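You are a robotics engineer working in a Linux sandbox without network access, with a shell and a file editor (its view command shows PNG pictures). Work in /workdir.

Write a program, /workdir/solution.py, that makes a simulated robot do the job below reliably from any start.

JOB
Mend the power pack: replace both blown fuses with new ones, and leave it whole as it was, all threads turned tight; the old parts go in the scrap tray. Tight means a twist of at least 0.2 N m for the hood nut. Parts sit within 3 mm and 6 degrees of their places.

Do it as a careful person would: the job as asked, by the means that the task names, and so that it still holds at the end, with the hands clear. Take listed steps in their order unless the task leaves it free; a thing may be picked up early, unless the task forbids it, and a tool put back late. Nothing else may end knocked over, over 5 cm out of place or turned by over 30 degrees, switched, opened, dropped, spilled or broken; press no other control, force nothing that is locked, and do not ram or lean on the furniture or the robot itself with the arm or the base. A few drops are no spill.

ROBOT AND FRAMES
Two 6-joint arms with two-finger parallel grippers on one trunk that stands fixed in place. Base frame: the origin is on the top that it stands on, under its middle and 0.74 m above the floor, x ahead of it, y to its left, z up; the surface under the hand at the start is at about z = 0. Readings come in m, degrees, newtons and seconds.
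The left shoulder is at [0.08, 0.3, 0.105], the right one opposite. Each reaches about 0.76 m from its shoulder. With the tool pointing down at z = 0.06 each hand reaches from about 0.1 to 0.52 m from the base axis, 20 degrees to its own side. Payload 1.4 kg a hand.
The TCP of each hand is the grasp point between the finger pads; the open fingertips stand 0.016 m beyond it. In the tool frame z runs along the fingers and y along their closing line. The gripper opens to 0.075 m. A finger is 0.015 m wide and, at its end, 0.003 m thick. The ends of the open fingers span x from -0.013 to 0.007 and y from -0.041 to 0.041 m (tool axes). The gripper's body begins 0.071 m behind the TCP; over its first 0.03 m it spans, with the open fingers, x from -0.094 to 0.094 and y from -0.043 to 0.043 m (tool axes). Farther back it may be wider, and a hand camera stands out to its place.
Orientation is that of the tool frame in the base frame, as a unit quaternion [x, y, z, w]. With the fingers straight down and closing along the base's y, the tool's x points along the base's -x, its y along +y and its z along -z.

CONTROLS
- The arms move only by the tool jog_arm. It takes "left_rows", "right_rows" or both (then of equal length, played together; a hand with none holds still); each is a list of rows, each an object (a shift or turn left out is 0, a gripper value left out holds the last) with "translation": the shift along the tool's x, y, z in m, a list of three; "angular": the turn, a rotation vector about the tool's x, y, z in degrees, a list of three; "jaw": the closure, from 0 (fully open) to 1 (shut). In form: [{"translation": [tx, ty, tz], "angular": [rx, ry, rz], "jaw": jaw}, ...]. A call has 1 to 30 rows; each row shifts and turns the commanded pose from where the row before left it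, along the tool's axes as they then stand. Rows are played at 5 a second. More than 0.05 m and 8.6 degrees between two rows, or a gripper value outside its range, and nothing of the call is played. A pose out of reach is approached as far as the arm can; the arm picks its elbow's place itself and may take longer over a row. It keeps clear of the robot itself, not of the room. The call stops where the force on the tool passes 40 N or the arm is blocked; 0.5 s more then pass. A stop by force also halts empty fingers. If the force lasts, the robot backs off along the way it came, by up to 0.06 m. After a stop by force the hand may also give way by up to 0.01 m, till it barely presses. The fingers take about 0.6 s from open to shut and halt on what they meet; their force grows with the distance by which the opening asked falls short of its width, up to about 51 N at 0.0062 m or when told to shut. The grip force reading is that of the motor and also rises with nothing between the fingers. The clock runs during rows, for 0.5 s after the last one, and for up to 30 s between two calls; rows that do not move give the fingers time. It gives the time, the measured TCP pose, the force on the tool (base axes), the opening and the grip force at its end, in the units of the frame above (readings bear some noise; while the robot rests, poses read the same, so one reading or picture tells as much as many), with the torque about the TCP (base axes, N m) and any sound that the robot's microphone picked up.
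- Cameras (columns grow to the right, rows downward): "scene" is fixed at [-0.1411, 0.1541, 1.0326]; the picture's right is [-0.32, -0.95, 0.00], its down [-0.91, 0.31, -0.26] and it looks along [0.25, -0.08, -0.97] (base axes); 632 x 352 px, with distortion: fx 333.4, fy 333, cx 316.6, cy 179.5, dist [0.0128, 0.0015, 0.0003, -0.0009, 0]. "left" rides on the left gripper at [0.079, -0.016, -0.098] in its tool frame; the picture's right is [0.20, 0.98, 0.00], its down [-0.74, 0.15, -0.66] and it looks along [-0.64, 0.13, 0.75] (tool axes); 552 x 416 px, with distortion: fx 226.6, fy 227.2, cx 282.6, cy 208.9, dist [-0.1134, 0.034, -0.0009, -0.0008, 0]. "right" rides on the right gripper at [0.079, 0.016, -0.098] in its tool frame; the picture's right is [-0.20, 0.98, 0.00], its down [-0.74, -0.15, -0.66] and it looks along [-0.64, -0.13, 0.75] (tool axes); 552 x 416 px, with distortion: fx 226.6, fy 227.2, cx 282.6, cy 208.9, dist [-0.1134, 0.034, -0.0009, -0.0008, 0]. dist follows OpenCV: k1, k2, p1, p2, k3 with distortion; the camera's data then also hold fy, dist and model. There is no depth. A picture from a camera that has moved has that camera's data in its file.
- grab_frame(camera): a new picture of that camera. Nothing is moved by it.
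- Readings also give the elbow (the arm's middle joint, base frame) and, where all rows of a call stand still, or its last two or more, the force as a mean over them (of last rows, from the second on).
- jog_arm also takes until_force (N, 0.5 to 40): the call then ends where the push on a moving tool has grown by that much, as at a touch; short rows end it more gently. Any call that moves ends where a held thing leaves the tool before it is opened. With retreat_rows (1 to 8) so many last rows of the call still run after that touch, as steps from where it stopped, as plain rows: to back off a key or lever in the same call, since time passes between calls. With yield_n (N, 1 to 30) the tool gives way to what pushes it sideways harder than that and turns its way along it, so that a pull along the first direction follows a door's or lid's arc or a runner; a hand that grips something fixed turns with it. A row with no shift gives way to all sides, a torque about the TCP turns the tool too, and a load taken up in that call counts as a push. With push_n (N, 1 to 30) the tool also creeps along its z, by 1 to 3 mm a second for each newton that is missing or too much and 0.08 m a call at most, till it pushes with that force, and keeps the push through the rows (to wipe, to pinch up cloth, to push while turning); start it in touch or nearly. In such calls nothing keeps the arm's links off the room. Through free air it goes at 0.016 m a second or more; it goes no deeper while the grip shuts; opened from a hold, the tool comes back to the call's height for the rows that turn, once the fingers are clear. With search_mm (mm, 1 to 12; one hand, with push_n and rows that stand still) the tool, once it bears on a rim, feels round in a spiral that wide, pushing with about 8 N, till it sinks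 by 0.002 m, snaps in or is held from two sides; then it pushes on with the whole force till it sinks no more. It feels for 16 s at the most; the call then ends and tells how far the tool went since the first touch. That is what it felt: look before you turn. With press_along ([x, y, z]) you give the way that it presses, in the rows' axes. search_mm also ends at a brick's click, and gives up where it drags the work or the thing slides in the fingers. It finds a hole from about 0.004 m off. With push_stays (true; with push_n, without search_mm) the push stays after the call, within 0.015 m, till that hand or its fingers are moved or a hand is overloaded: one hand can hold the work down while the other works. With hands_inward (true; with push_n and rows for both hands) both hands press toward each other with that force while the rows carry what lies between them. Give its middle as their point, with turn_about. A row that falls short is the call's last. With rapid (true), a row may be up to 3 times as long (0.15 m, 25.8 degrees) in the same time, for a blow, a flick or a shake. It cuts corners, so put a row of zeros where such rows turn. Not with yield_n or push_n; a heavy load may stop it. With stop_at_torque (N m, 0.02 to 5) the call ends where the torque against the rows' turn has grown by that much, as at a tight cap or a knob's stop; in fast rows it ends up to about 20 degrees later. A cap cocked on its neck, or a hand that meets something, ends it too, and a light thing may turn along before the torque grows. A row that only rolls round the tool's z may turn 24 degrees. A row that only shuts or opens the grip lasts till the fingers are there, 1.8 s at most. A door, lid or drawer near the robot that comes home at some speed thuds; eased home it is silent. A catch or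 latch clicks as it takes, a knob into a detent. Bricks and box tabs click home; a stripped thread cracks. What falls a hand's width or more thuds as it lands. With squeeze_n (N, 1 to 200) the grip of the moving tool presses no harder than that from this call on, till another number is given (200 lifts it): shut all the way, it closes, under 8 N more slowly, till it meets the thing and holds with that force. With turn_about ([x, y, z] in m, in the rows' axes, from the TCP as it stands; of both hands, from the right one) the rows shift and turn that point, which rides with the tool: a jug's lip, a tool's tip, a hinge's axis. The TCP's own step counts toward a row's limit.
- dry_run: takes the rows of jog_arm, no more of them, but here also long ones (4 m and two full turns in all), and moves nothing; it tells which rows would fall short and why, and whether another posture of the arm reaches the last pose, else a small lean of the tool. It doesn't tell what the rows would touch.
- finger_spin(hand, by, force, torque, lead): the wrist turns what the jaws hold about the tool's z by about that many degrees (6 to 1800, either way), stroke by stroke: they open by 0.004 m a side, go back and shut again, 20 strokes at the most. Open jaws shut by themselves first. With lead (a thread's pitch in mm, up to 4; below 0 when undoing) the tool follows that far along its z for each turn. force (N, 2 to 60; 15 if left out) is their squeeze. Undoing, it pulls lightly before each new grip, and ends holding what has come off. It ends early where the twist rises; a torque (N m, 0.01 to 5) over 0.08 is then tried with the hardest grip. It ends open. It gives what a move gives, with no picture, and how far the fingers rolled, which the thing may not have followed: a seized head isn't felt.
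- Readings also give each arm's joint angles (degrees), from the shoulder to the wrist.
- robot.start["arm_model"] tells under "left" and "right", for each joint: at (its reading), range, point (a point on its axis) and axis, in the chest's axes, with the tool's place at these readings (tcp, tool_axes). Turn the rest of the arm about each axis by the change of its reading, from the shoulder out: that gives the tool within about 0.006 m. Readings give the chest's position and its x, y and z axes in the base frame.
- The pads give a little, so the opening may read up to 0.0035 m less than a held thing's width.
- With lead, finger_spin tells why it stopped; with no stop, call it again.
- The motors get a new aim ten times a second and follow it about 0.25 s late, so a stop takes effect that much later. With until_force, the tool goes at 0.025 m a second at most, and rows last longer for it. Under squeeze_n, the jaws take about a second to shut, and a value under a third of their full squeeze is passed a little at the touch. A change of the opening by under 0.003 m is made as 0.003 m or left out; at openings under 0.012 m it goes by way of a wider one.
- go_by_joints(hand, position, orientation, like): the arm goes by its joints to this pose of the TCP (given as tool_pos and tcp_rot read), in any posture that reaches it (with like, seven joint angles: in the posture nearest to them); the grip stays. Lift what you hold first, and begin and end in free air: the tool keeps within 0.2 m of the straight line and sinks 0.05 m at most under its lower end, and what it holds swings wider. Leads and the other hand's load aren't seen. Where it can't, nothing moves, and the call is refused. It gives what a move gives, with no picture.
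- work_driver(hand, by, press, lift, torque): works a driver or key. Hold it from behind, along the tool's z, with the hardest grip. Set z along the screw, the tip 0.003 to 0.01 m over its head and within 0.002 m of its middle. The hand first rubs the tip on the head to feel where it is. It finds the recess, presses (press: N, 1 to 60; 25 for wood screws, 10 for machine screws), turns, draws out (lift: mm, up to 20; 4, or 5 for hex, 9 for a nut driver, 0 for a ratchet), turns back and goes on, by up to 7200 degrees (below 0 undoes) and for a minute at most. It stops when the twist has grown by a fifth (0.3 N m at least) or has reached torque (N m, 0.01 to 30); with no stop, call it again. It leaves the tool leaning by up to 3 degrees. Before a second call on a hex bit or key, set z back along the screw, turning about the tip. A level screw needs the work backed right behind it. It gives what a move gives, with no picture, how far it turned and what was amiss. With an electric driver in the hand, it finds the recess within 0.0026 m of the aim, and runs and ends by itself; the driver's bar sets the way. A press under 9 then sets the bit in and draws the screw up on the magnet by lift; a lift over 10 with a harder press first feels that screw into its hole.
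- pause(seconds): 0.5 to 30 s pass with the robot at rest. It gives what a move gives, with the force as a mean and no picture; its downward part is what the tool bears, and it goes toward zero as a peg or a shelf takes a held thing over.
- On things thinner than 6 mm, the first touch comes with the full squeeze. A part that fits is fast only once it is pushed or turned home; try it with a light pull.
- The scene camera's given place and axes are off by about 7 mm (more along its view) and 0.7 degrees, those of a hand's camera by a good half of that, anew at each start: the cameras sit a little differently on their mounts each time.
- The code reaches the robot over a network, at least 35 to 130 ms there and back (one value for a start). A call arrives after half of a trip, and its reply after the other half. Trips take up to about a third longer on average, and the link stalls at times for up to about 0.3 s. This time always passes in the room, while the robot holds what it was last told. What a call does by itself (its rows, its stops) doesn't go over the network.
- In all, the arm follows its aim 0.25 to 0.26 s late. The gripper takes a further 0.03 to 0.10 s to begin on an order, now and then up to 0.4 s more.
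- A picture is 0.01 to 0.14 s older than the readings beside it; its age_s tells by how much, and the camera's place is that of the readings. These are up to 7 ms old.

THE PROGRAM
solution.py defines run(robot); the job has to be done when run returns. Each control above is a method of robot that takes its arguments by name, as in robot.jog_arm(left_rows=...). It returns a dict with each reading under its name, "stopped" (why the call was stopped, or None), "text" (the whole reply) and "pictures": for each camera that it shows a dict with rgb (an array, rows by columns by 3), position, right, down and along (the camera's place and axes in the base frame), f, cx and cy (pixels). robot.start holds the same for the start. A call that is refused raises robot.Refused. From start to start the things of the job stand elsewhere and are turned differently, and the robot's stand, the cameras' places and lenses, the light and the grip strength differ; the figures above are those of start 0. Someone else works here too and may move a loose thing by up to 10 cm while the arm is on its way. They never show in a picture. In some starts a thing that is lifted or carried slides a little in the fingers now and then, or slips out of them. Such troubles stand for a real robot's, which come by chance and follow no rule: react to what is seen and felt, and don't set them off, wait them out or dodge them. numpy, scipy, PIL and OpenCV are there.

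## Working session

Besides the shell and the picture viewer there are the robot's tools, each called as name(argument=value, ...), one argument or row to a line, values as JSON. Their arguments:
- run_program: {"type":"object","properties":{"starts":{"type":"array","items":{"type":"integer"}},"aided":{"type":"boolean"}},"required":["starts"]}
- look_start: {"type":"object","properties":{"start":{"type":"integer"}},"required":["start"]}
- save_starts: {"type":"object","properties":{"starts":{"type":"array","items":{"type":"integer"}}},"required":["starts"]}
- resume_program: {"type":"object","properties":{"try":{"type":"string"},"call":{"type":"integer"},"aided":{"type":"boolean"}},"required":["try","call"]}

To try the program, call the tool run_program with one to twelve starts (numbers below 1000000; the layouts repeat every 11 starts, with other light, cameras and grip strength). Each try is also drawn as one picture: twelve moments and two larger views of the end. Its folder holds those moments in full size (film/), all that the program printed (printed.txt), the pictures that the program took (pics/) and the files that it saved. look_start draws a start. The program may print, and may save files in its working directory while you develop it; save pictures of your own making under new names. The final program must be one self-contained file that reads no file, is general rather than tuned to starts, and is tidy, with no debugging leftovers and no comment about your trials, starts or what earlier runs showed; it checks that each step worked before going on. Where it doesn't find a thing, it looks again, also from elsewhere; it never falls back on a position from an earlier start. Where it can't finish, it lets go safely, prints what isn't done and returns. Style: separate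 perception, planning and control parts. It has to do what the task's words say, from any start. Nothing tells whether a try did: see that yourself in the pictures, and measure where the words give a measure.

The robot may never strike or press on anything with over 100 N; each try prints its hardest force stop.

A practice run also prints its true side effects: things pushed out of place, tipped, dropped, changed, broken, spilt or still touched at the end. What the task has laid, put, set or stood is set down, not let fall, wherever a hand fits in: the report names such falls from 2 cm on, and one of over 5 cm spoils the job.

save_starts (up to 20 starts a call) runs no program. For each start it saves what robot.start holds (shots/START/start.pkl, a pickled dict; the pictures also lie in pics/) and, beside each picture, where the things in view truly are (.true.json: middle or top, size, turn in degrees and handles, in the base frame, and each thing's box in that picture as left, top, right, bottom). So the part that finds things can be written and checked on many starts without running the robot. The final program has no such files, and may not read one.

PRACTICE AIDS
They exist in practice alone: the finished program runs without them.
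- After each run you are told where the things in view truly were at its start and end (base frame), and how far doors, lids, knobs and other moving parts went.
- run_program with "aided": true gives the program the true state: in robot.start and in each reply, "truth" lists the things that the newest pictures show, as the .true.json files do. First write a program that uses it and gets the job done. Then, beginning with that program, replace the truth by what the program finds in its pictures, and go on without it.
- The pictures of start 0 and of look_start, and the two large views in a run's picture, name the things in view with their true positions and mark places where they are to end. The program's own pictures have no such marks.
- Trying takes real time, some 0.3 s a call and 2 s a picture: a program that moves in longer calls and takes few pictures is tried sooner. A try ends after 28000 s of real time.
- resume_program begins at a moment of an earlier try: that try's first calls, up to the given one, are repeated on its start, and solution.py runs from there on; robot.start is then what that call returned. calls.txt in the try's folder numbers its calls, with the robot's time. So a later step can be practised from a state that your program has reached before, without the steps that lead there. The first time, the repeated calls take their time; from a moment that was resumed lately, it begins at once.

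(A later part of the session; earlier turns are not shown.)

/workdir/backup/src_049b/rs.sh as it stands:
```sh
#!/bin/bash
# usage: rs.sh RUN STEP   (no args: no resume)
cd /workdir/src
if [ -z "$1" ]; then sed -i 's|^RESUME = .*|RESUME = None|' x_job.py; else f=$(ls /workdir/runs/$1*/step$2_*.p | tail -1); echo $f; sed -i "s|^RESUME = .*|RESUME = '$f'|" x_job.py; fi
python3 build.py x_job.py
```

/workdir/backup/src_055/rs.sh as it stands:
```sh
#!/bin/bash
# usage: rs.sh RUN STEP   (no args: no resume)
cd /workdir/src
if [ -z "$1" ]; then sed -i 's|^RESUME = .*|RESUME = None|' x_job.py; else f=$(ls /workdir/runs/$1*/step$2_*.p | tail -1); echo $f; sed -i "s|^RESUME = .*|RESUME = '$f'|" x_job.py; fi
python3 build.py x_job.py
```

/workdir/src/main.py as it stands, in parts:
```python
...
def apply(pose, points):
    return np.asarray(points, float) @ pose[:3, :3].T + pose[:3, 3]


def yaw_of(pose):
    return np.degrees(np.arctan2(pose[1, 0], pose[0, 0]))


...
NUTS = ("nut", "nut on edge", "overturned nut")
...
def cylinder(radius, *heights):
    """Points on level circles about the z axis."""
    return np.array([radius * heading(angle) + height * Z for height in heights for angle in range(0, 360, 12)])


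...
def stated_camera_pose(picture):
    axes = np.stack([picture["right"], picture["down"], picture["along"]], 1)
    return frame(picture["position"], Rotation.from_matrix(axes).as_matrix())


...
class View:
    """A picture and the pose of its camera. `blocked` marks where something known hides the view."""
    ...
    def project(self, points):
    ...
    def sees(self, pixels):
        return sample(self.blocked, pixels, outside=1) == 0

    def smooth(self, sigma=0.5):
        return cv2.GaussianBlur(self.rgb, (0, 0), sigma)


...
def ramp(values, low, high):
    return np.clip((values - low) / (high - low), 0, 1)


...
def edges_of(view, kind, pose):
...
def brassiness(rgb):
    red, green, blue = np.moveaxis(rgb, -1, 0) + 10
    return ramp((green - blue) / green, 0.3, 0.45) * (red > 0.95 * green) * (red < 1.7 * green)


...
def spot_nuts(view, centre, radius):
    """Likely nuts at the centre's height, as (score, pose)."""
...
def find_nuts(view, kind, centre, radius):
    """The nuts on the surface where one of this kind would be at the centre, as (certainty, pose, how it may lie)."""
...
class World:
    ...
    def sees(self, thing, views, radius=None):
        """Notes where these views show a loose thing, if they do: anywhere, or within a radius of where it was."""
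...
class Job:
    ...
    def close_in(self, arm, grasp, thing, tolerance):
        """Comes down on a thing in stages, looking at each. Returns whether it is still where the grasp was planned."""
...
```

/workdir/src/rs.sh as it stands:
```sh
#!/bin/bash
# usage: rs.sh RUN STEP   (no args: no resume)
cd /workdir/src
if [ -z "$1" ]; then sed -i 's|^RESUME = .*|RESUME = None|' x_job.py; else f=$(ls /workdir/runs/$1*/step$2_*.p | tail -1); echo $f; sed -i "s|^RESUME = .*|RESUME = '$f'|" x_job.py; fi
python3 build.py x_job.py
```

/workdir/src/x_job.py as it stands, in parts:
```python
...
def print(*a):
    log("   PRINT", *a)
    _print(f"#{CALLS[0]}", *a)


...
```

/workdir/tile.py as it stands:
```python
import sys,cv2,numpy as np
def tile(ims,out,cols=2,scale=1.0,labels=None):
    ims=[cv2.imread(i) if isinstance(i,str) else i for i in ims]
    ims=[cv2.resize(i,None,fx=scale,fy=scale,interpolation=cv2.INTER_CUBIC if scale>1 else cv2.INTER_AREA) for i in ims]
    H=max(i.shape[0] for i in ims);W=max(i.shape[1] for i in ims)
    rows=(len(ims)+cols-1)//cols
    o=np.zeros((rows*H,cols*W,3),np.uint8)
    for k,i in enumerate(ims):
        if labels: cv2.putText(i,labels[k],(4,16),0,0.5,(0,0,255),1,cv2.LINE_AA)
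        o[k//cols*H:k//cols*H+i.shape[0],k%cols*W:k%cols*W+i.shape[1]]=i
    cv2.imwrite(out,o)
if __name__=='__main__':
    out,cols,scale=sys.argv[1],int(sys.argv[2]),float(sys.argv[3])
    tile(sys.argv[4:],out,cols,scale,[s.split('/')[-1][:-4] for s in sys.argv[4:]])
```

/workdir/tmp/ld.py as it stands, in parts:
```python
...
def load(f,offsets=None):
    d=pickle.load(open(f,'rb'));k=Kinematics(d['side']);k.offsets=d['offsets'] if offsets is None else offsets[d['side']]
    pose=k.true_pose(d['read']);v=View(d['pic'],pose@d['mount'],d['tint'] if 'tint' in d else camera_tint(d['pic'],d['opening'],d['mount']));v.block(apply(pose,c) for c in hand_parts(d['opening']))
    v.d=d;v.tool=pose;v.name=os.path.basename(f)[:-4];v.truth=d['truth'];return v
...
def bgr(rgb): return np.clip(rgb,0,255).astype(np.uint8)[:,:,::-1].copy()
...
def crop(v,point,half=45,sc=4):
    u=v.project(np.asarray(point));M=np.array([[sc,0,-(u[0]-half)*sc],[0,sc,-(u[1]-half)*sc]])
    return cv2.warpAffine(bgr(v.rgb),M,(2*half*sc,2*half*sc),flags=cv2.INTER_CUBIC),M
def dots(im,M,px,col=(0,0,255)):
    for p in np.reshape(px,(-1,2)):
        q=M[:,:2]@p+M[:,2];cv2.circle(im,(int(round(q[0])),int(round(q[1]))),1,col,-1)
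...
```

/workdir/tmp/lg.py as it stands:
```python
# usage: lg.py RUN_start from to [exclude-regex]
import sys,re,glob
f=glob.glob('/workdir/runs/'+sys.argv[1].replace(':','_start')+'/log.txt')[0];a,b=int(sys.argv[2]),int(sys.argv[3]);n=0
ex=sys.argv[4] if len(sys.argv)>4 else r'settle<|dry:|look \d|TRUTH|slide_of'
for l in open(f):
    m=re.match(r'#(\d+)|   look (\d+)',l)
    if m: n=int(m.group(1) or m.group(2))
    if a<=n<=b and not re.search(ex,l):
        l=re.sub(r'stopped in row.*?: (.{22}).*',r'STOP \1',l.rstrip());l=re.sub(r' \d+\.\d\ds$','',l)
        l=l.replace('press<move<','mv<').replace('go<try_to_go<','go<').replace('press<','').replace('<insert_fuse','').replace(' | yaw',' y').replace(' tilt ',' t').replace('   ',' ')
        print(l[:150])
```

run_program(
  starts=[120,121,122,123,124,125,126,127,128,129,130],
)

```text
start 120: the program ran to its end; ended at 912 s after 563 calls; force stops 0; side effects: none; picture: runs/055_start120/film.png
truly, at the start (base frame, m): power pack hood middle [0.135, -0.06, 0.082], turned -90.0 degrees; new fuse middle [0.09, 0.081, 0.005], turned 167.0 degrees; new fuse middle [-0.034, 0.08, 0.005], turned -161.0 degrees; hood nut middle [0.135, 0.012, 0.097], turned -90.0 degrees; hood nut middle [0.135, -0.132, 0.097], turned -90.0 degrees; scrap tray top [0.19, 0.155, 0.004], turned -90.0 degrees; power pack leaflet middle [0.375, -0.04, 0.133], turned -93.0 degrees; scrap tray middle [0.19, 0.155, 0.011], turned -90.0 degrees; nail brush middle [0.46, 0.62, 0.137], turned -10.0 degrees; power pack chassis middle [0.135, -0.06, 0.051], turned -90.0 degrees; safety goggles middle [0.3, 0.66, 0.157], turned -75.0 degrees; cross screwdriver middle [0.62, 0.64, 0.135], turned -70.0 degrees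; fuse rest middle [-0.006, 0.159, 0.011], turned -104.0 degrees
truly, at the end (base frame, m): power pack hood middle [0.135, -0.059, 0.082], turned -90.0 degrees; hood nut middle [0.135, 0.012, 0.097], turned -102.0 degrees; hood nut middle [0.134, -0.132, 0.097], turned -46.0 degrees; blown fuse middle [0.193, 0.175, 0.009], turned -60.0 degrees; blown fuse middle [0.193, 0.133, 0.009], turned 0.0 degrees; scrap tray top [0.19, 0.155, 0.004], turned -90.0 degrees; scrap tray middle [0.19, 0.155, 0.011], turned -90.0 degrees; safety goggles middle [0.3, 0.66, 0.157], turned -75.0 degrees; nail brush middle [0.46, 0.62, 0.137], turned -10.0 degrees; power pack chassis middle [0.135, -0.06, 0.051], turned -90.0 degrees; power pack leaflet middle [0.375, -0.04, 0.133], turned -93.0 degrees; fuse rest middle [-0.006, 0.159, 0.011], turned -104.0 degrees
The power pack is mended.

start 121: the program ran to its end; ended at 1122 s after 751 calls; force stops 0; side effects: none; picture: runs/055_start121/film.png
truly, at the start (base frame, m): power pack hood middle [0.135, -0.06, 0.082], turned -90.0 degrees; new fuse middle [0.0, 0.119, 0.005], turned -70.0 degrees; new fuse middle [0.125, -0.19, 0.005], turned 124.0 degrees; hood nut middle [0.135, 0.012, 0.097], turned -90.0 degrees; hood nut middle [0.135, -0.132, 0.097], turned -90.0 degrees; scrap tray middle [0.19, 0.155, 0.011], turned -90.0 degrees; power pack leaflet middle [0.43, -0.016, 0.133], turned -107.0 degrees; nail brush middle [0.46, 0.62, 0.137], turned -10.0 degrees; power pack chassis middle [0.135, -0.06, 0.051], turned -90.0 degrees; safety goggles middle [0.3, 0.66, 0.157], turned -75.0 degrees; fuse rest middle [0.065, 0.145, 0.011], turned -90.0 degrees; cross screwdriver middle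 [0.62, 0.64, 0.135], turned -70.0 degrees
truly, at the end (base frame, m): power pack hood middle [0.135, -0.059, 0.082], turned -90.0 degrees; hood nut middle [0.135, 0.012, 0.097], turned -62.0 degrees; hood nut middle [0.134, -0.132, 0.097], turned -109.0 degrees; blown fuse middle [0.191, 0.182, 0.009], turned -90.0 degrees; blown fuse middle [0.194, 0.133, 0.009], turned 1.0 degrees; scrap tray top [0.19, 0.155, 0.004], turned -90.0 degrees; scrap tray middle [0.19, 0.155, 0.011], turned -90.0 degrees; safety goggles middle [0.3, 0.66, 0.157], turned -75.0 degrees; fuse rest middle [0.065, 0.145, 0.011], turned -90.0 degrees; power pack chassis middle [0.135, -0.06, 0.051], turned -90.0 degrees; nail brush middle [0.46, 0.62, 0.137], turned -10.0 degrees; power pack leaflet middle [0.43, -0.016, 0.133], turned -107.0 degrees
Trying to fit the first new fuse: the fingers didn't shut on the new fuse.
Trying to fit the first new fuse: the fingers didn't shut on the new fuse.
The power pack is mended.

start 122: the program ran to its end; ended at 1014 s after 665 calls; force stops 0; side effects: none; picture: runs/055_start122/film.png
truly, at the start (base frame, m): power pack hood middle [0.135, -0.06, 0.082], turned -90.0 degrees; new fuse middle [0.013, 0.094, 0.015], turned 46.0 degrees; new fuse middle [0.114, 0.076, 0.005], turned -61.0 degrees; hood nut middle [0.135, 0.012, 0.097], turned -90.0 degrees; hood nut middle [0.135, -0.132, 0.097], turned -90.0 degrees; scrap tray top [0.19, 0.155, 0.004], turned -90.0 degrees; scrap tray middle [0.19, 0.155, 0.011], turned -90.0 degrees; nail brush middle [0.46, 0.62, 0.137], turned -10.0 degrees; power pack leaflet middle [0.4, -0.181, 0.133], turned -105.0 degrees; cross screwdriver middle [0.62, 0.64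, 0.135], turned -70.0 degrees; power pack chassis middle [0.135, -0.06, 0.051], turned -90.0 degrees; fuse rest middle [0.025, 0.108, 0.011], turned -120.0 degrees
truly, at the end (base frame, m): power pack hood middle [0.136, -0.059, 0.082], turned -90.0 degrees; hood nut middle [0.135, 0.012, 0.097], turned -46.0 degrees; hood nut middle [0.135, -0.132, 0.097], turned -30.0 degrees; blown fuse middle [0.189, 0.181, 0.009], turned -60.0 degrees; blown fuse middle [0.192, 0.134, 0.009], turned 0.0 degrees; scrap tray top [0.19, 0.155, 0.004], turned -90.0 degrees; power pack leaflet middle [0.4, -0.181, 0.133], turned -105.0 degrees; scrap tray middle [0.19, 0.155, 0.011], turned -90.0 degrees; power pack chassis middle [0.135, -0.06, 0.051], turned -90.0 degrees; fuse rest middle [0.023, 0.104, 0.011], turned -120.0 degrees
Trying to fit the first new fuse: the fuse has slid in the fingers.
The power pack is mended.

start 123: the program ran to its end; ended at 894 s after 576 calls; force stops 0; side effects: none; picture: runs/055_start123/film.png
truly, at the start (base frame, m): power pack hood middle [0.135, -0.06, 0.082], turned -90.0 degrees; new fuse middle [0.126, 0.053, 0.005], turned 0.0 degrees; new fuse middle [0.265, -0.063, 0.005], turned -125.0 degrees; hood nut middle [0.135, 0.012, 0.097], turned -90.0 degrees; hood nut middle [0.135, -0.132, 0.097], turned -90.0 degrees; scrap tray top [0.19, 0.155, 0.004], turned -90.0 degrees; power pack leaflet middle [0.451, -0.097, 0.133], turned -89.0 degrees; scrap tray middle [0.19, 0.155, 0.011], turned -90.0 degrees; power pack chassis middle [0.135, -0.06, 0.051], turned -90.0 degrees; nail brush middle [0.46, 0.62, 0.137], turned -10.0 degrees; safety goggles middle [0.3, 0.66, 0.157], turned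 -75.0 degrees; fuse rest middle [0.065, 0.145, 0.011], turned -90.0 degrees; cross screwdriver middle [0.62, 0.64, 0.135], turned -70.0 degrees
truly, at the end (base frame, m): power pack hood middle [0.134, -0.06, 0.082], turned -90.0 degrees; hood nut middle [0.135, 0.012, 0.097], turned -57.0 degrees; hood nut middle [0.135, -0.132, 0.097], turned -59.0 degrees; blown fuse middle [0.189, 0.186, 0.009], turned -90.0 degrees; blown fuse middle [0.191, 0.132, 0.009], turned 0.0 degrees; scrap tray top [0.19, 0.155, 0.004], turned -90.0 degrees; scrap tray middle [0.19, 0.155, 0.011], turned -90.0 degrees; safety goggles middle [0.3, 0.66, 0.157], turned -75.0 degrees; fuse rest middle [0.065, 0.145, 0.011], turned -90.0 degrees; power pack leaflet middle [0.451, -0.097, 0.133], turned -89.0 degrees; nail brush middle [0.46, 0.62, 0.137], turned -10.0 degrees; power pack chassis middle [0.135, -0.06, 0.051], turned -90.0 degrees
The power pack is mended.

start 124: the program ran to its end; ended at 933 s after 589 calls; force stops 0; side effects: none; picture: runs/055_start124/film.png
truly, at the start (base frame, m): power pack hood middle [0.135, -0.06, 0.082], turned -90.0 degrees; new fuse middle [0.245, -0.027, 0.005], turned -121.0 degrees; new fuse middle [-0.022, 0.178, 0.005], turned -136.0 degrees; hood nut middle [0.135, 0.012, 0.097], turned -90.0 degrees; hood nut middle [0.135, -0.132, 0.097], turned -90.0 degrees; scrap tray top [0.19, 0.155, 0.004], turned -90.0 degrees; power pack leaflet middle [0.449, -0.09, 0.133], turned -85.0 degrees; scrap tray middle [0.19, 0.155, 0.011], turned -90.0 degrees; power pack chassis middle [0.135, -0.06, 0.051], turned -90.0 degrees; nail brush middle [0.46, 0.62, 0.137], turned -10.0 degrees; safety goggles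 middle [0.3, 0.66, 0.157], turned -75.0 degrees; fuse rest middle [0.065, 0.145, 0.011], turned -90.0 degrees; cross screwdriver middle [0.62, 0.64, 0.135], turned -70.0 degrees
truly, at the end (base frame, m): power pack hood middle [0.135, -0.059, 0.082], turned -90.0 degrees; hood nut middle [0.135, 0.012, 0.097], turned -60.0 degrees; hood nut middle [0.135, -0.132, 0.097], turned -28.0 degrees; blown fuse middle [0.189, 0.18, 0.009], turned -90.0 degrees; blown fuse middle [0.194, 0.132, 0.009], turned 0.0 degrees; scrap tray top [0.19, 0.155, 0.004], turned -90.0 degrees; scrap tray middle [0.19, 0.155, 0.011], turned -90.0 degrees; safety goggles middle [0.3, 0.66, 0.157], turned -75.0 degrees; fuse rest middle [0.065, 0.145, 0.011], turned -90.0 degrees; power pack leaflet middle [0.449, -0.09, 0.133], turned -85.0 degrees; power pack chassis middle [0.135, -0.06, 0.051], turned -90.0 degrees
The power pack is mended.

start 125: the program ran to its end; ended at 888 s after 546 calls; force stops 0; side effects: none; picture: runs/055_start125/film.png
truly, at the start (base frame, m): power pack hood middle [0.135, -0.06, 0.082], turned -90.0 degrees; new fuse middle [0.218, 0.065, 0.005], turned -172.0 degrees; new fuse middle [0.039, -0.117, 0.005], turned -156.0 degrees; hood nut middle [0.135, 0.012, 0.097], turned -90.0 degrees; hood nut middle [0.135, -0.132, 0.097], turned -90.0 degrees; scrap tray top [0.19, 0.155, 0.004], turned -90.0 degrees; scrap tray middle [0.19, 0.155, 0.011], turned -90.0 degrees; nail brush middle [0.46, 0.62, 0.137], turned -10.0 degrees; power pack leaflet middle [0.411, -0.056, 0.133], turned -98.0 degrees; fuse rest middle [0.065, 0.145, 0.011], turned -90.0 degrees; safety goggles middle [0.3, 0.66, 0.157], turned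 -75.0 degrees; cross screwdriver middle [0.62, 0.64, 0.135], turned -70.0 degrees; power pack chassis middle [0.135, -0.06, 0.051], turned -90.0 degrees
truly, at the end (base frame, m): power pack hood middle [0.134, -0.059, 0.082], turned -90.0 degrees; hood nut middle [0.135, 0.012, 0.097], turned -62.0 degrees; hood nut middle [0.135, -0.132, 0.097], turned -75.0 degrees; blown fuse middle [0.19, 0.18, 0.009], turned -60.0 degrees; blown fuse middle [0.19, 0.133, 0.009], turned 0.0 degrees; scrap tray top [0.19, 0.155, 0.004], turned -90.0 degrees; scrap tray middle [0.19, 0.155, 0.011], turned -90.0 degrees; safety goggles middle [0.3, 0.66, 0.157], turned -75.0 degrees; fuse rest middle [0.065, 0.145, 0.011], turned -90.0 degrees; power pack leaflet middle [0.411, -0.056, 0.133], turned -98.0 degrees; power pack chassis middle [0.135, -0.06, 0.051], turned -90.0 degrees
The power pack is mended.

start 126: the program ran to its end; ended at 854 s after 558 calls; force stops 0; side effects: none; picture: runs/055_start126/film.png
truly, at the start (base frame, m): power pack hood middle [0.135, -0.06, 0.082], turned -90.0 degrees; new fuse middle [0.105, 0.092, 0.005], turned 162.0 degrees; new fuse middle [-0.012, 0.201, 0.005], turned 103.0 degrees; hood nut middle [0.135, 0.012, 0.097], turned -90.0 degrees; hood nut middle [0.135, -0.132, 0.097], turned -90.0 degrees; scrap tray top [0.19, 0.155, 0.004], turned -90.0 degrees; power pack leaflet middle [0.433, -0.06, 0.133], turned -75.0 degrees; scrap tray middle [0.19, 0.155, 0.011], turned -90.0 degrees; power pack chassis middle [0.135, -0.06, 0.051], turned -90.0 degrees; nail brush middle [0.46, 0.62, 0.137], turned -10.0 degrees; safety goggles middle [0.3, 0.66, 0.157], turned -75.0 degrees; fuse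 rest middle [0.065, 0.145, 0.011], turned -90.0 degrees; cross screwdriver middle [0.62, 0.64, 0.135], turned -70.0 degrees
truly, at the end (base frame, m): power pack hood middle [0.136, -0.06, 0.082], turned -90.0 degrees; hood nut middle [0.135, 0.012, 0.097], turned -44.0 degrees; hood nut middle [0.134, -0.132, 0.097], turned -51.0 degrees; blown fuse middle [0.189, 0.181, 0.009], turned -90.0 degrees; blown fuse middle [0.192, 0.133, 0.009], turned 1.0 degrees; scrap tray top [0.19, 0.155, 0.004], turned -90.0 degrees; scrap tray middle [0.19, 0.155, 0.011], turned -90.0 degrees; safety goggles middle [0.3, 0.66, 0.157], turned -75.0 degrees; fuse rest middle [0.065, 0.145, 0.011], turned -90.0 degrees; power pack chassis middle [0.134, -0.06, 0.051], turned -90.0 degrees; nail brush middle [0.46, 0.62, 0.137], turned -10.0 degrees; power pack leaflet middle [0.433, -0.06, 0.133], turned -75.0 degrees
The power pack is mended.

start 127: the program ran to its end; ended at 1119 s after 728 calls; force stops 0; side effects: none; picture: runs/055_start127/film.png
truly, at the start (base frame, m): power pack hood middle [0.135, -0.06, 0.082], turned -90.0 degrees; new fuse middle [0.0, 0.2, 0.005], turned 114.0 degrees; new fuse middle [0.1, 0.066, 0.005], turned 141.0 degrees; hood nut middle [0.135, 0.012, 0.097], turned -90.0 degrees; hood nut middle [0.135, -0.132, 0.097], turned -90.0 degrees; scrap tray top [0.19, 0.155, 0.004], turned -90.0 degrees; scrap tray middle [0.19, 0.155, 0.011], turned -90.0 degrees; power pack leaflet middle [0.454, -0.019, 0.133], turned -76.0 degrees; nail brush middle [0.46, 0.62, 0.137], turned -10.0 degrees; power pack chassis middle [0.135, -0.06, 0.051], turned -90.0 degrees; fuse rest middle [0.065, 0.145, 0.011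], turned -90.0 degrees; safety goggles middle [0.3, 0.66, 0.157], turned -75.0 degrees; cross screwdriver middle [0.62, 0.64, 0.135], turned -70.0 degrees
truly, at the end (base frame, m): power pack hood middle [0.136, -0.06, 0.082], turned -90.0 degrees; hood nut middle [0.135, 0.012, 0.097], turned -121.0 degrees; hood nut middle [0.135, -0.132, 0.097], turned -59.0 degrees; blown fuse middle [0.195, 0.177, 0.009], turned -60.0 degrees; blown fuse middle [0.192, 0.131, 0.009], turned -30.0 degrees; scrap tray top [0.19, 0.155, 0.004], turned -90.0 degrees; scrap tray middle [0.19, 0.155, 0.011], turned -90.0 degrees; safety goggles middle [0.3, 0.66, 0.157], turned -75.0 degrees; fuse rest middle [0.065, 0.145, 0.011], turned -90.0 degrees; power pack chassis middle [0.135, -0.06, 0.051], turned -90.0 degrees; nail brush middle [0.46, 0.62, 0.137], turned -10.0 degrees; power pack leaflet middle [0.454, -0.019, 0.133], turned -76.0 degrees
Trying to take the hood off: the hood slipped out of the fingers.
Trying to screw the second nut tight: the nut slipped out of the fingers.
Trying to screw the second nut tight: the nut has slid in the fingers.
The power pack is mended.

start 128: the program ran to its end; ended at 911 s after 589 calls; force stops 0; side effects: none; picture: runs/055_start128/film.png
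truly, at the start (base frame, m): power pack hood middle [0.135, -0.06, 0.082], turned -90.0 degrees; new fuse middle [0.255, -0.035, 0.005], turned 23.0 degrees; new fuse middle [0.092, 0.106, 0.005], turned 86.0 degrees; hood nut middle [0.135, 0.012, 0.097], turned -90.0 degrees; hood nut middle [0.135, -0.132, 0.097], turned -90.0 degrees; scrap tray top [0.19, 0.155, 0.004], turned -90.0 degrees; power pack leaflet middle [0.428, -0.133, 0.133], turned -81.0 degrees; scrap tray middle [0.19, 0.155, 0.011], turned -90.0 degrees; power pack chassis middle [0.135, -0.06, 0.051], turned -90.0 degrees; nail brush middle [0.46, 0.62, 0.137], turned -10.0 degrees; safety goggles middle [0.3, 0.66, 0.157], turned -75.0 degrees; fuse rest middle [0.056, 0.157, 0.011], turned -88.0 degrees; cross screwdriver middle [0.62, 0.64, 0.135], turned -70.0 degrees
truly, at the end (base frame, m): power pack hood middle [0.135, -0.06, 0.082], turned -90.0 degrees; hood nut middle [0.135, 0.012, 0.097], turned -44.0 degrees; hood nut middle [0.135, -0.132, 0.097], turned -27.0 degrees; blown fuse middle [0.19, 0.182, 0.009], turned -90.0 degrees; blown fuse middle [0.193, 0.131, 0.009], turned 1.0 degrees; scrap tray top [0.19, 0.155, 0.004], turned -90.0 degrees; scrap tray middle [0.19, 0.155, 0.011], turned -90.0 degrees; power pack leaflet middle [0.428, -0.133, 0.133], turned -81.0 degrees; safety goggles middle [0.3, 0.66, 0.157], turned -75.0 degrees; fuse rest middle [0.056, 0.157, 0.011], turned -87.0 degrees; nail brush middle [0.46, 0.62, 0.137], turned -10.0 degrees; power pack chassis middle [0.135, -0.06, 0.051], turned -90.0 degrees
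The power pack is mended.

start 129: the program ran to its end; ended at 908 s after 585 calls; force stops 0; side effects: none; picture: runs/055_start129/film.png
truly, at the start (base frame, m): power pack hood middle [0.135, -0.06, 0.082], turned -90.0 degrees; new fuse middle [0.249, -0.067, 0.005], turned 140.0 degrees; new fuse middle [-0.037, 0.131, 0.005], turned -71.0 degrees; hood nut middle [0.135, 0.012, 0.097], turned -90.0 degrees; hood nut middle [0.135, -0.132, 0.097], turned -90.0 degrees; scrap tray top [0.19, 0.155, 0.004], turned -90.0 degrees; scrap tray middle [0.19, 0.155, 0.011], turned -90.0 degrees; power pack leaflet middle [0.427, -0.035, 0.133], turned -89.0 degrees; power pack chassis middle [0.135, -0.06, 0.051], turned -90.0 degrees; nail brush middle [0.46, 0.62, 0.137], turned -10.0 degrees; safety goggles middle [0.3, 0.66, 0.157], turned -75.0 degrees; fuse rest middle [0.065, 0.145, 0.011], turned -90.0 degrees; cross screwdriver middle [0.62, 0.64, 0.135], turned -70.0 degrees
truly, at the end (base frame, m): power pack hood middle [0.136, -0.059, 0.082], turned -90.0 degrees; hood nut middle [0.135, 0.012, 0.097], turned -158.0 degrees; hood nut middle [0.135, -0.132, 0.097], turned -69.0 degrees; blown fuse middle [0.191, 0.181, 0.009], turned -90.0 degrees; blown fuse middle [0.192, 0.133, 0.009], turned 0.0 degrees; scrap tray top [0.19, 0.155, 0.004], turned -90.0 degrees; scrap tray middle [0.19, 0.155, 0.011], turned -90.0 degrees; safety goggles middle [0.3, 0.66, 0.157], turned -75.0 degrees; fuse rest middle [0.065, 0.145, 0.011], turned -90.0 degrees; power pack chassis middle [0.135, -0.06, 0.051], turned -90.0 degrees; power pack leaflet middle [0.427, -0.035, 0.133], turned -89.0 degrees
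The power pack is mended.

start 130: the program ran to its end; ended at 1135 s after 872 calls; force stops 0; side effects: none; picture: runs/055_start130/film.png
truly, at the start (base frame, m): power pack hood middle [0.135, -0.06, 0.082], turned -90.0 degrees; new fuse middle [-0.024, 0.161, 0.005], turned 96.0 degrees; new fuse middle [-0.045, 0.121, 0.005], turned -61.0 degrees; hood nut middle [0.135, 0.012, 0.097], turned -90.0 degrees; hood nut middle [0.135, -0.132, 0.097], turned -90.0 degrees; scrap tray top [0.19, 0.155, 0.004], turned -90.0 degrees; power pack leaflet middle [0.416, -0.146, 0.133], turned -85.0 degrees; scrap tray middle [0.19, 0.155, 0.011], turned -90.0 degrees; power pack chassis middle [0.135, -0.06, 0.051], turned -90.0 degrees; nail brush middle [0.46, 0.62, 0.137], turned -10.0 degrees; fuse rest middle [0.063, 0.155, 0.011], turned -86.0 degrees; safety goggles middle [0.3, 0.66, 0.157], turned -75.0 degrees; cross screwdriver middle [0.62, 0.64, 0.135], turned -70.0 degrees
truly, at the end (base frame, m): power pack hood middle [0.135, -0.059, 0.082], turned -90.0 degrees; hood nut middle [0.332, 0.177, 0.013], turned -8.0 degrees; hood nut middle [0.236, -0.221, 0.007], turned -15.0 degrees; blown fuse middle [0.188, 0.182, 0.009], turned -90.0 degrees; blown fuse middle [0.193, 0.136, 0.009], turned 0.0 degrees; scrap tray top [0.19, 0.155, 0.004], turned -90.0 degrees; scrap tray middle [0.19, 0.155, 0.011], turned -90.0 degrees; power pack leaflet middle [0.416, -0.146, 0.133], turned -85.0 degrees; safety goggles middle [0.3, 0.66, 0.157], turned -75.0 degrees; fuse rest middle [0.063, 0.155, 0.011], turned -86.0 degrees; power pack chassis middle [0.135, -0.06, 0.051], turned -90.0 degrees; nail brush middle [0.46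, 0.62, 0.137], turned -10.0 degrees
Trying to screw the first nut tight: the nut slipped out of the fingers.
Trying to screw the first nut tight: the nut on edge isn't where it was seen.
Trying to screw the first nut tight: the nut on edge isn't where it was seen.
Trying to screw the first nut tight: the overturned nut isn't where it was seen.
Trying to screw the first nut tight: the nut on edge isn't where it was seen.
Trying to screw the first nut tight: the nut on edge isn't where it was seen.
Trying to screw the first nut tight: the nut on edge isn't where it was seen.
Trying to screw the first nut tight: the nut on edge isn't where it was seen.
Not done: screw the first nut tight; screw the second nut tight
```

```bash
cd /workdir/runs/055_start130; ls pics | wc -l; ls pics | tail -4; grep -n "left the tool" calls.txt | cut -c1-200; tail -3 calls.txt | cut -c1-200; cat pics/$(ls pics | grep json | tail -1) | head -30
```

```text
372
921_left.json
921_left.png
924_left.json
924_left.png
870 1132.9 s jog_arm
871 1133.0 s dry_run
872 1135.1 s jog_arm
{"position": [0.2508, 0.1463, 0.166], "right": [-0.3133, 0.9489, -0.0398], "down": [0.6739, 0.2517, 0.6946], "along": [0.6691, 0.1908, -0.7182], "f": 226.6, "cx": 282.6, "cy": 208.9, "fy": 227.2, "dist": [-0.1134, 0.034, -0.0009, -0.0008, 0], "model": "radial", "age_s": 0.116}
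```

```bash
cd /workdir/tmp; cat t111.py; cat > t128.py <<'E'
from ld import *
fs=sorted(glob.glob('/workdir/runs/055_start130/pics/*_left.png'),key=lambda f:int(os.path.basename(f).split('_')[0]))
ims=[];lab=[]
for f in fs[-64:][:32]:
    j=json.load(open(f[:-4]+'.json'));j['rgb']=cv2.imread(f)[:,:,::-1]
    v=View(j,stated_camera_pose(j))
    u=v.project(np.array([0.332,0.177,0.013]))
    b=cv2.GaussianBlur(brassiness(v.rgb),(0,0),6);yy,xx=np.mgrid[:416,:552];b*=np.hypot(xx-u[0],yy-u[1])<90
    y,x=np.unravel_index(b.argmax(),b.shape);M=np.array([[2.,0,-(x-40)*2],[0,2,-(y-40)*2]])
    ims.append(cv2.warpAffine(bgr(v.rgb),M,(160,160),flags=cv2.INTER_CUBIC));lab.append(os.path.basename(f)[:3])
tile(ims,'a.png',8,1,lab)
E
python3 t128.py
```

```text
from ld import *
import t101
from multiprocessing import Pool
cv2.setNumThreads(1)
S=pickle.load(open('nutset.p','rb'))
def one(a):
    if isinstance(a,int): v,pt,tilt,f=t101.vs[a],t101.pt,90,t101.vs[a].name
    else: f,pt,tilt=a;v=load(f)
    t=time.process_time()
    found=[x for x in find_nuts(v,'nut',np.append(pt[:2],0.007),0.02)]
    if not found: return None
    best={k:max([c for c,p,kk in found if kk==k]) for k in NUTS}
    sight=v.eye-pt;th=np.degrees(np.arccos(sight[2]/np.linalg.norm(sight)))
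    return tilt,th,np.linalg.norm(sight),best['nut'],best['nut on edge'],best['overturned nut'],time.process_time()-t,f
if __name__=='__main__':
    with Pool(2) as p: rows=[r for r in p.map(one,S[::2]+[s for s in S if s[2]>170]+list(range(len(t101.vs))),8) if r]
    pickle.dump(rows,open('rows3.p','wb'))
    for r in rows:
        if r[0]>10 or max(r[4:6])>r[3]-0.02: print('%3d th%2.0f d%.2f | up %.2f edge %.2f over %.2f %.1fs %s'%(*r[:-1],r[-1][14:]))
    up=np.array([r[:-1] for r in rows if r[0]<10]);print(len(up),np.percentile(up[:,3]-up[:,4],[0,1,5,50]),np.percentile(up[:,3]-up[:,5],[0,1,5,50]))
```

View /workdir/tmp/a.png

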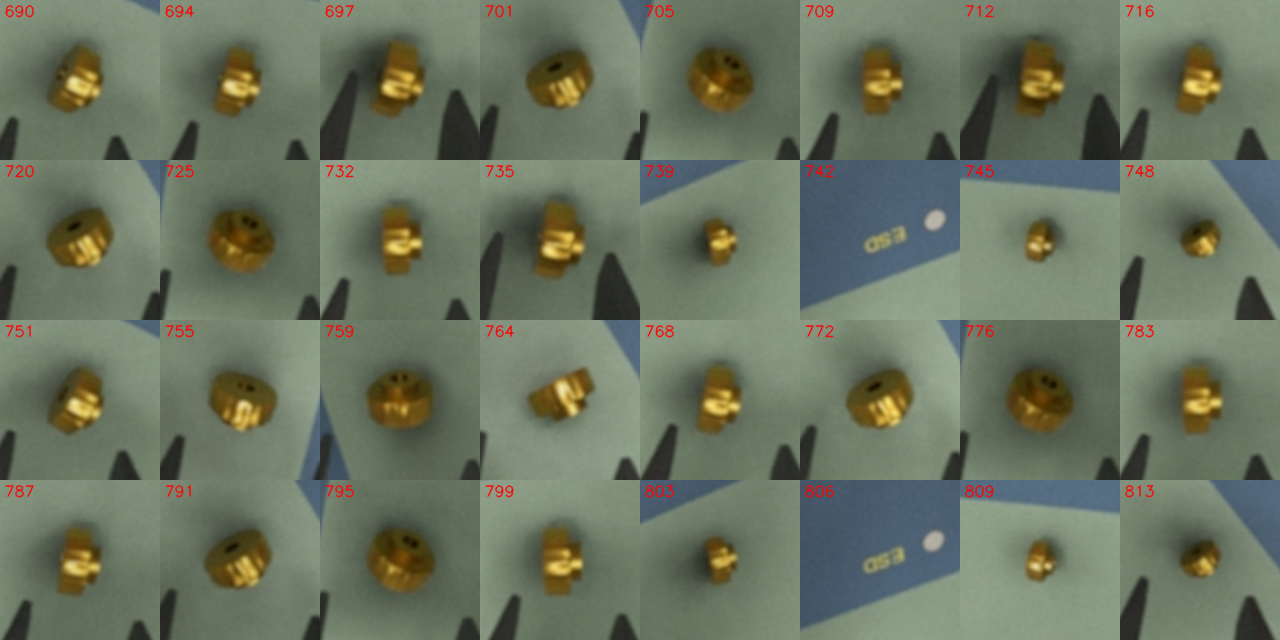

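```bash
cd /workdir/src; ./rs.sh; grep -n "^RESUME\|^LAST" x_job.py
```

```text
10:RESUME = None
11:LAST = 99
```

run_program(
  starts=[130],
  aided=true,
)

```text
start 130: the program ran to its end; ended at 1135 s after 803 calls; force stops 0; side effects: none; picture: runs/056_start130/film.png
truly, at the start (base frame, m): power pack hood middle [0.135, -0.06, 0.082], turned -90.0 degrees; new fuse middle [-0.024, 0.161, 0.005], turned 96.0 degrees; new fuse middle [-0.045, 0.121, 0.005], turned -61.0 degrees; hood nut middle [0.135, 0.012, 0.097], turned -90.0 degrees; hood nut middle [0.135, -0.132, 0.097], turned -90.0 degrees; scrap tray top [0.19, 0.155, 0.004], turned -90.0 degrees; power pack leaflet middle [0.416, -0.146, 0.133], turned -85.0 degrees; scrap tray middle [0.19, 0.155, 0.011], turned -90.0 degrees; power pack chassis middle [0.135, -0.06, 0.051], turned -90.0 degrees; nail brush middle [0.46, 0.62, 0.137], turned -10.0 degrees; fuse rest middle [0.063, 0.155, 0.011], turned -86.0 degrees; safety goggles middle [0.3, 0.66, 0.157], turned -75.0 degrees; cross screwdriver middle [0.62, 0.64, 0.135], turned -70.0 degrees
truly, at the end (base frame, m): power pack hood middle [0.135, -0.06, 0.082], turned -90.0 degrees; hood nut middle [0.322, 0.154, 0.013], turned -13.0 degrees; hood nut middle [0.239, -0.22, 0.007], turned -15.0 degrees; blown fuse middle [0.187, 0.183, 0.009], turned -90.0 degrees; blown fuse middle [0.195, 0.135, 0.009], turned 0.0 degrees; scrap tray top [0.19, 0.155, 0.004], turned -90.0 degrees; scrap tray middle [0.19, 0.155, 0.011], turned -90.0 degrees; power pack leaflet middle [0.416, -0.146, 0.133], turned -85.0 degrees; fuse rest middle [0.063, 0.155, 0.011], turned -86.0 degrees; power pack chassis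 middle [0.135, -0.06, 0.051], turned -90.0 degrees
#453 Trying to screw the first nut tight: the nut slipped out of the fingers.
#558 Trying to screw the first nut tight: the nut on edge isn't where it was seen.
#679 Trying to screw the first nut tight: the nut on edge isn't where it was seen.
#803 step 11 olution.py", line 2434, in play
    "/ %.1f" % turn_between(self.read, aims[-1])[2], "Fz", r[s + "_force"][2], "Tz", r[s + "_ft_torque"][2], "w%.1f g%.0f" % (self.opening * 1e3, r[s + "_grasp_force"]),
                                                           ~^^^^^^^^^^^^^^
KeyError: 'left_force'
```

```bash
cd /workdir; python3 tmp/lg.py 056:130 450 560 'settle<|dry:|TRUTH|slide_of|detour|play<|^#' | sed -e 's/Grasp(width=//; s/gap=0.008, //; s/, roll.*//' | cut -c1-120 | paste - - | head -40; python3 - <<'E'
import pickle,glob
d=pickle.load(open(sorted(glob.glob('/workdir/runs/056_start130/5*close_in.pkl'))[0],'rb'));print([t for t in d['truth'] if 'nut' in t['name']])
E
```

```text
 look 452_l_take_hold	 best_fit nut moved [-0.5 -0. 0. ] 0.38
 PRINT Trying to screw the first nut tight: the nut slipped out of the fingers.	 look 459_l_search
 sees nut False None (317.3 179.9 43.0 y 159.8 t0.3)	 look 462_l_search
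 sees nut False None (317.3 179.9 43.0 y 159.8 t0.3)	 look 465_l_search
 sees nut False None (317.3 179.9 43.0 y 159.8 t0.3)	 look 468_l_search
 sees nut on edge True table (312.8 158.3 13.0 y -86.2 t0.0)	 approach -> ('left', 0.014, yaw=90, lean=0
 look 471_l_close_in	 sees nut on edge True table (311.4 160.9 13.0 y -99.9 t0.0)
 look 474_l_close_in	 sees nut on edge True table (312.8 158.2 13.0 y -134.1 t0.0)
 approach -> ('left', 0.026, yaw=180, lean=0	 look 478_l_close_in
 sees nut on edge True table (311.7 158.2 13.0 y -90.2 t0.0)	 approach -> ('left', 0.026, yaw=0, lean=20
 look 482_l_close_in	 sees nut on edge False table (311.7 158.2 13.0 y -90.2 t0.0)
 look 486_l_search	 sees nut on edge False None (311.7 158.2 13.0 y -90.2 t0.0)
 look 489_l_search	 sees nut on edge False None (311.7 158.2 13.0 y -90.2 t0.0)
 look 492_l_search	 sees nut on edge False None (311.7 158.2 13.0 y -90.2 t0.0)
 look 495_l_search	 sees nut on edge False None (311.7 158.2 13.0 y -90.2 t0.0)
 look 498_l_search	 sees nut on edge False None (311.7 158.2 13.0 y -90.2 t0.0)
 look 501_l_search	 sees nut on edge True table (321.1 158.9 13.0 y -100.4 t0.0)
 approach -> ('left', 0.014, yaw=90, lean=10	 look 504_l_close_in
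 sees nut on edge False table (321.1 158.9 13.0 y -100.4 t0.0)	 look 508_l_search
 sees nut on edge False None (321.1 158.9 13.0 y -100.4 t0.0)	 look 511_l_search
 sees nut on edge False None (321.1 158.9 13.0 y -100.4 t0.0)	 look 514_l_search
 sees nut on edge False None (321.1 158.9 13.0 y -100.4 t0.0)	 look 517_l_search
 sees nut on edge False None (321.1 158.9 13.0 y -100.4 t0.0)	 look 520_l_search
 sees nut on edge False None (321.1 158.9 13.0 y -100.4 t0.0)	 look 523_l_search
 sees nut on edge False None (321.1 158.9 13.0 y -100.4 t0.0)	 look 526_l_search
 sees nut on edge False None (321.1 158.9 13.0 y -100.4 t0.0)	 look 529_l_search
 sees nut on edge False None (321.1 158.9 13.0 y -100.4 t0.0)	 look 532_l_search
 sees nut on edge False None (321.1 158.9 13.0 y -100.4 t0.0)	 look 535_l_search
 sees nut on edge False None (321.1 158.9 13.0 y -100.4 t0.0)	 look 538_l_search
 sees nut on edge False None (321.1 158.9 13.0 y -100.4 t0.0)	 look 541_l_search
 sees nut on edge False None (321.1 158.9 13.0 y -100.4 t0.0)	 look 546_r_search
 sees nut on edge False None (321.1 158.9 13.0 y -100.4 t0.0)	 look 549_r_search
 sees nut on edge False None (321.1 158.9 13.0 y -100.4 t0.0)	 look 552_r_search
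 sees nut on edge True table (315.5 158.1 13.0 y -95.1 t0.0)	 approach -> ('left', 0.026, yaw=180, lean=0
 look 557_l_close_in	 sees nut on edge True table (314.1 156.0 13.0 y -118.4 t0.0)
 PRINT Trying to screw the first nut tight: the nut on edge isn't where it was seen.	
[{'name': 'hood nut', 'centre': [0.322, 0.154, 0.013], 'size': [0.026, 0.026, 0.014], 'yaw': -13.0, 'tilt': 90, 'foot_top_z': [-0.004, 0.031]}, {'name': 'hood nut', 'centre': [0.239, -0.22, 0.007], 'size': [0.026, 0.026, 0.014], 'yaw': -15.0, 'tilt': 0, 'foot_top_z': [0.0, 0.014]}]
```

```bash
cd /workdir/tmp; cat > t129.py <<'E'
from ld import *
from multiprocessing import Pool
def one(run):
    out=[]
    for f in sorted(glob.glob(run+'/*.pkl')):
        tag=f.split('_',3)[-1][:-4]
        if not any(t in tag for t in ('search','close_in','set_down')): continue
        d=pickle.load(open(f,'rb'))
        if not d.get('truth') or d.get('held') in NUTS: continue
        v=None
        for t in d['truth']:
            if t['name']=='hood nut' and 'centre' in t and t['centre'][2]<0.03:
                v=v or load(f);c=np.array(t['centre'])
                if np.linalg.norm((v.eye-c)[:2])>0.28: continue
                ring=v.project(c+cylinder(0.02,0))
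                if v.sees(ring).mean()<0.75: continue
                out.append((f,c,t['tilt']))
    return out
runs=sorted(r for r in glob.glob('/workdir/runs/0[45]*') if int(r.split('/')[-1][:3])>=47)
with Pool(2) as p: S=sum(p.map(one,runs),[])
pickle.dump(S,open('nutset2.p','wb'))
import collections
print(collections.Counter((f.split('/')[3],'edge' if 70<t<110 else 'over' if t>160 else 'odd') for f,c,t in S if t>15));print(len(S),sum(t<=15 for f,c,t in S))
E
time python3 t129.py
```

```text
Counter({('056_start130', 'edge'): 71, ('053_start69', 'edge'): 36, ('053_start75', 'edge'): 17, ('052_start55', 'edge'): 12, ('053_start69', 'over'): 12, ('053_start70', 'over'): 10, ('053_start68', 'edge'): 9, ('053_start75', 'over'): 8, ('052_start55', 'over'): 5, ('051_start55', 'edge'): 4, ('053_start71', 'over'): 4})
773 585
real	0m53.546s
user	1m43.436s
sys	0m1.060s
```

```bash
cd /workdir/tmp; cat > t130.py <<'E'
from ld import *
from multiprocessing import Pool
cv2.setNumThreads(1)
S=pickle.load(open('nutset2.p','rb'))
def one(a):
    f,c,t=a;v=load(f)
    ctr=np.append(c[:2],0.007)
    sp=spot_nuts(v,ctr,0.025)
    found=find_nuts(v,'nut',ctr,0.025)
    im,M=crop(v,sp[0][1][:3,3] if sp else c,26,4)
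    lab=f.split('start')[1][:7]+' s%.2f'%(sp[0][0] if sp else 0)
    if found:
        ce,p,k=max([x for x in found if x[2]=='nut on edge'],key=lambda x:x[0])
        dots(im,M,v.project(apply(p,edges_of(v,k,p)[:,0])))
        cv2.putText(im,'%.2f %.2f %.2f y%.0f'%(*[max(x[0] for x in found if x[2]==k) for k in NUTS],yaw_of(p)),(2,200),0,0.45,(255,255,255),1,cv2.LINE_AA)
    return im,lab
sel=[s for s in S if '056_' in s[0] and s[2]>15]
sel=[s for s in sel if 'close_in' in s[0]][:16]+[s for s in sel if 'search' in s[0]][:8]
with Pool(2) as p: R=p.map(one,sel)
tile([r[0] for r in R],'a.png',6,1,[r[1] for r in R])
E
python3 t130.py
```

```text
(no output)
```

View /workdir/tmp/a.png

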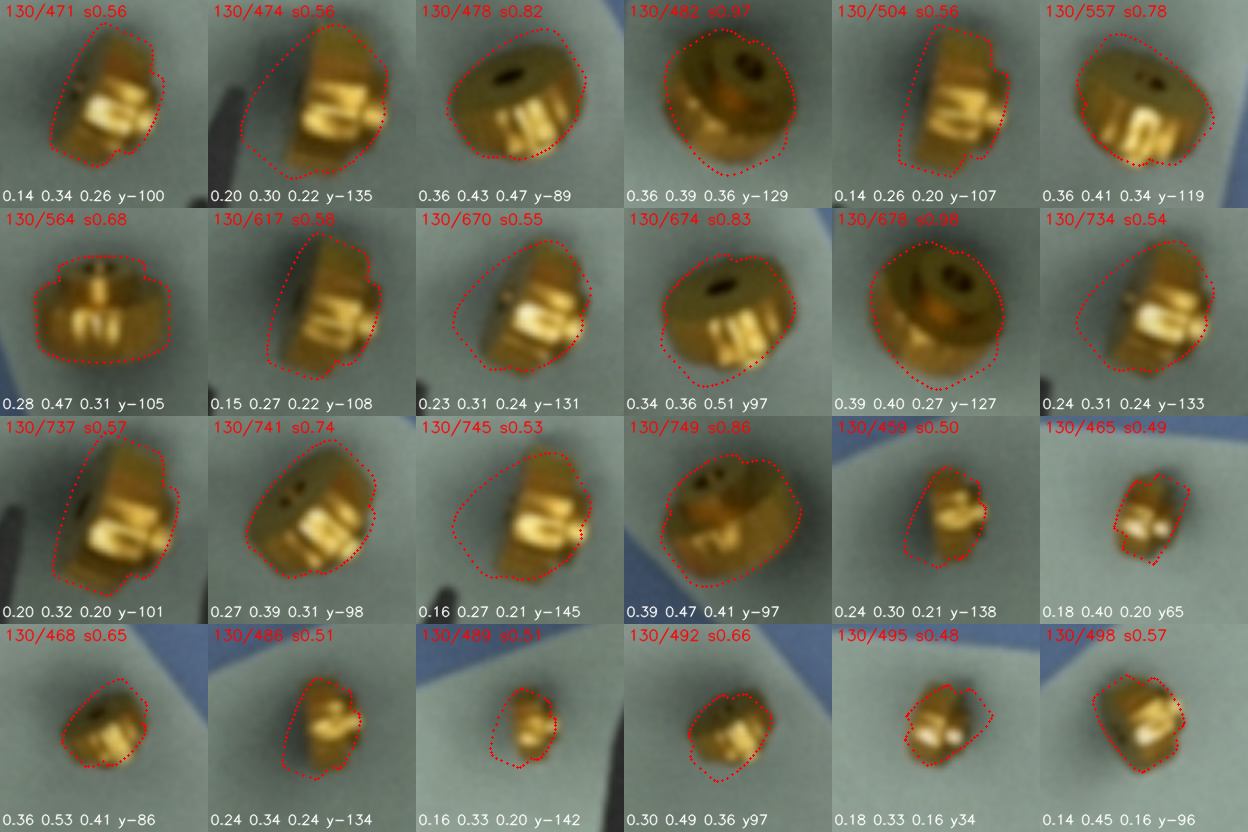

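```bash
cd /workdir/tmp; cat > t131.py <<'E'
from ld import *
import random
S=pickle.load(open('nutset2.p','rb'))
random.seed(1)
def ev(rgb):
    red,green,blue=np.moveaxis(rgb,-1,0)+10
    warm=np.log(red/blue)
    return np.maximum(ramp(warm,0.1,0.5),ramp(np.minimum(red,green),215,245))
ims=[];lab=[]
for run in ('056_start130','053_start69','053_start75','052_start55','053_start68','053_start70'):
    sel=[s for s in S if run in s[0] and s[2]>15];random.shuffle(sel)
    for f,c,t in sel[:4]:
        v=load(f);sp=spot_nuts(v,np.append(c[:2],0.007),0.025)
        im,M=crop(v,sp[0][1][:3,3] if sp else c,26,3)
        e=cv2.warpAffine((ev(v.smooth())*255).astype(np.uint8),M,im.shape[:2],flags=cv2.INTER_LINEAR)
        ims+=[im,np.dstack([e]*3)];lab+=[f.split('start')[1][:7],str(t)]
tile(ims,'a.png',8,1,lab)
E
python3 t131.py
```

```text
(no output)
```

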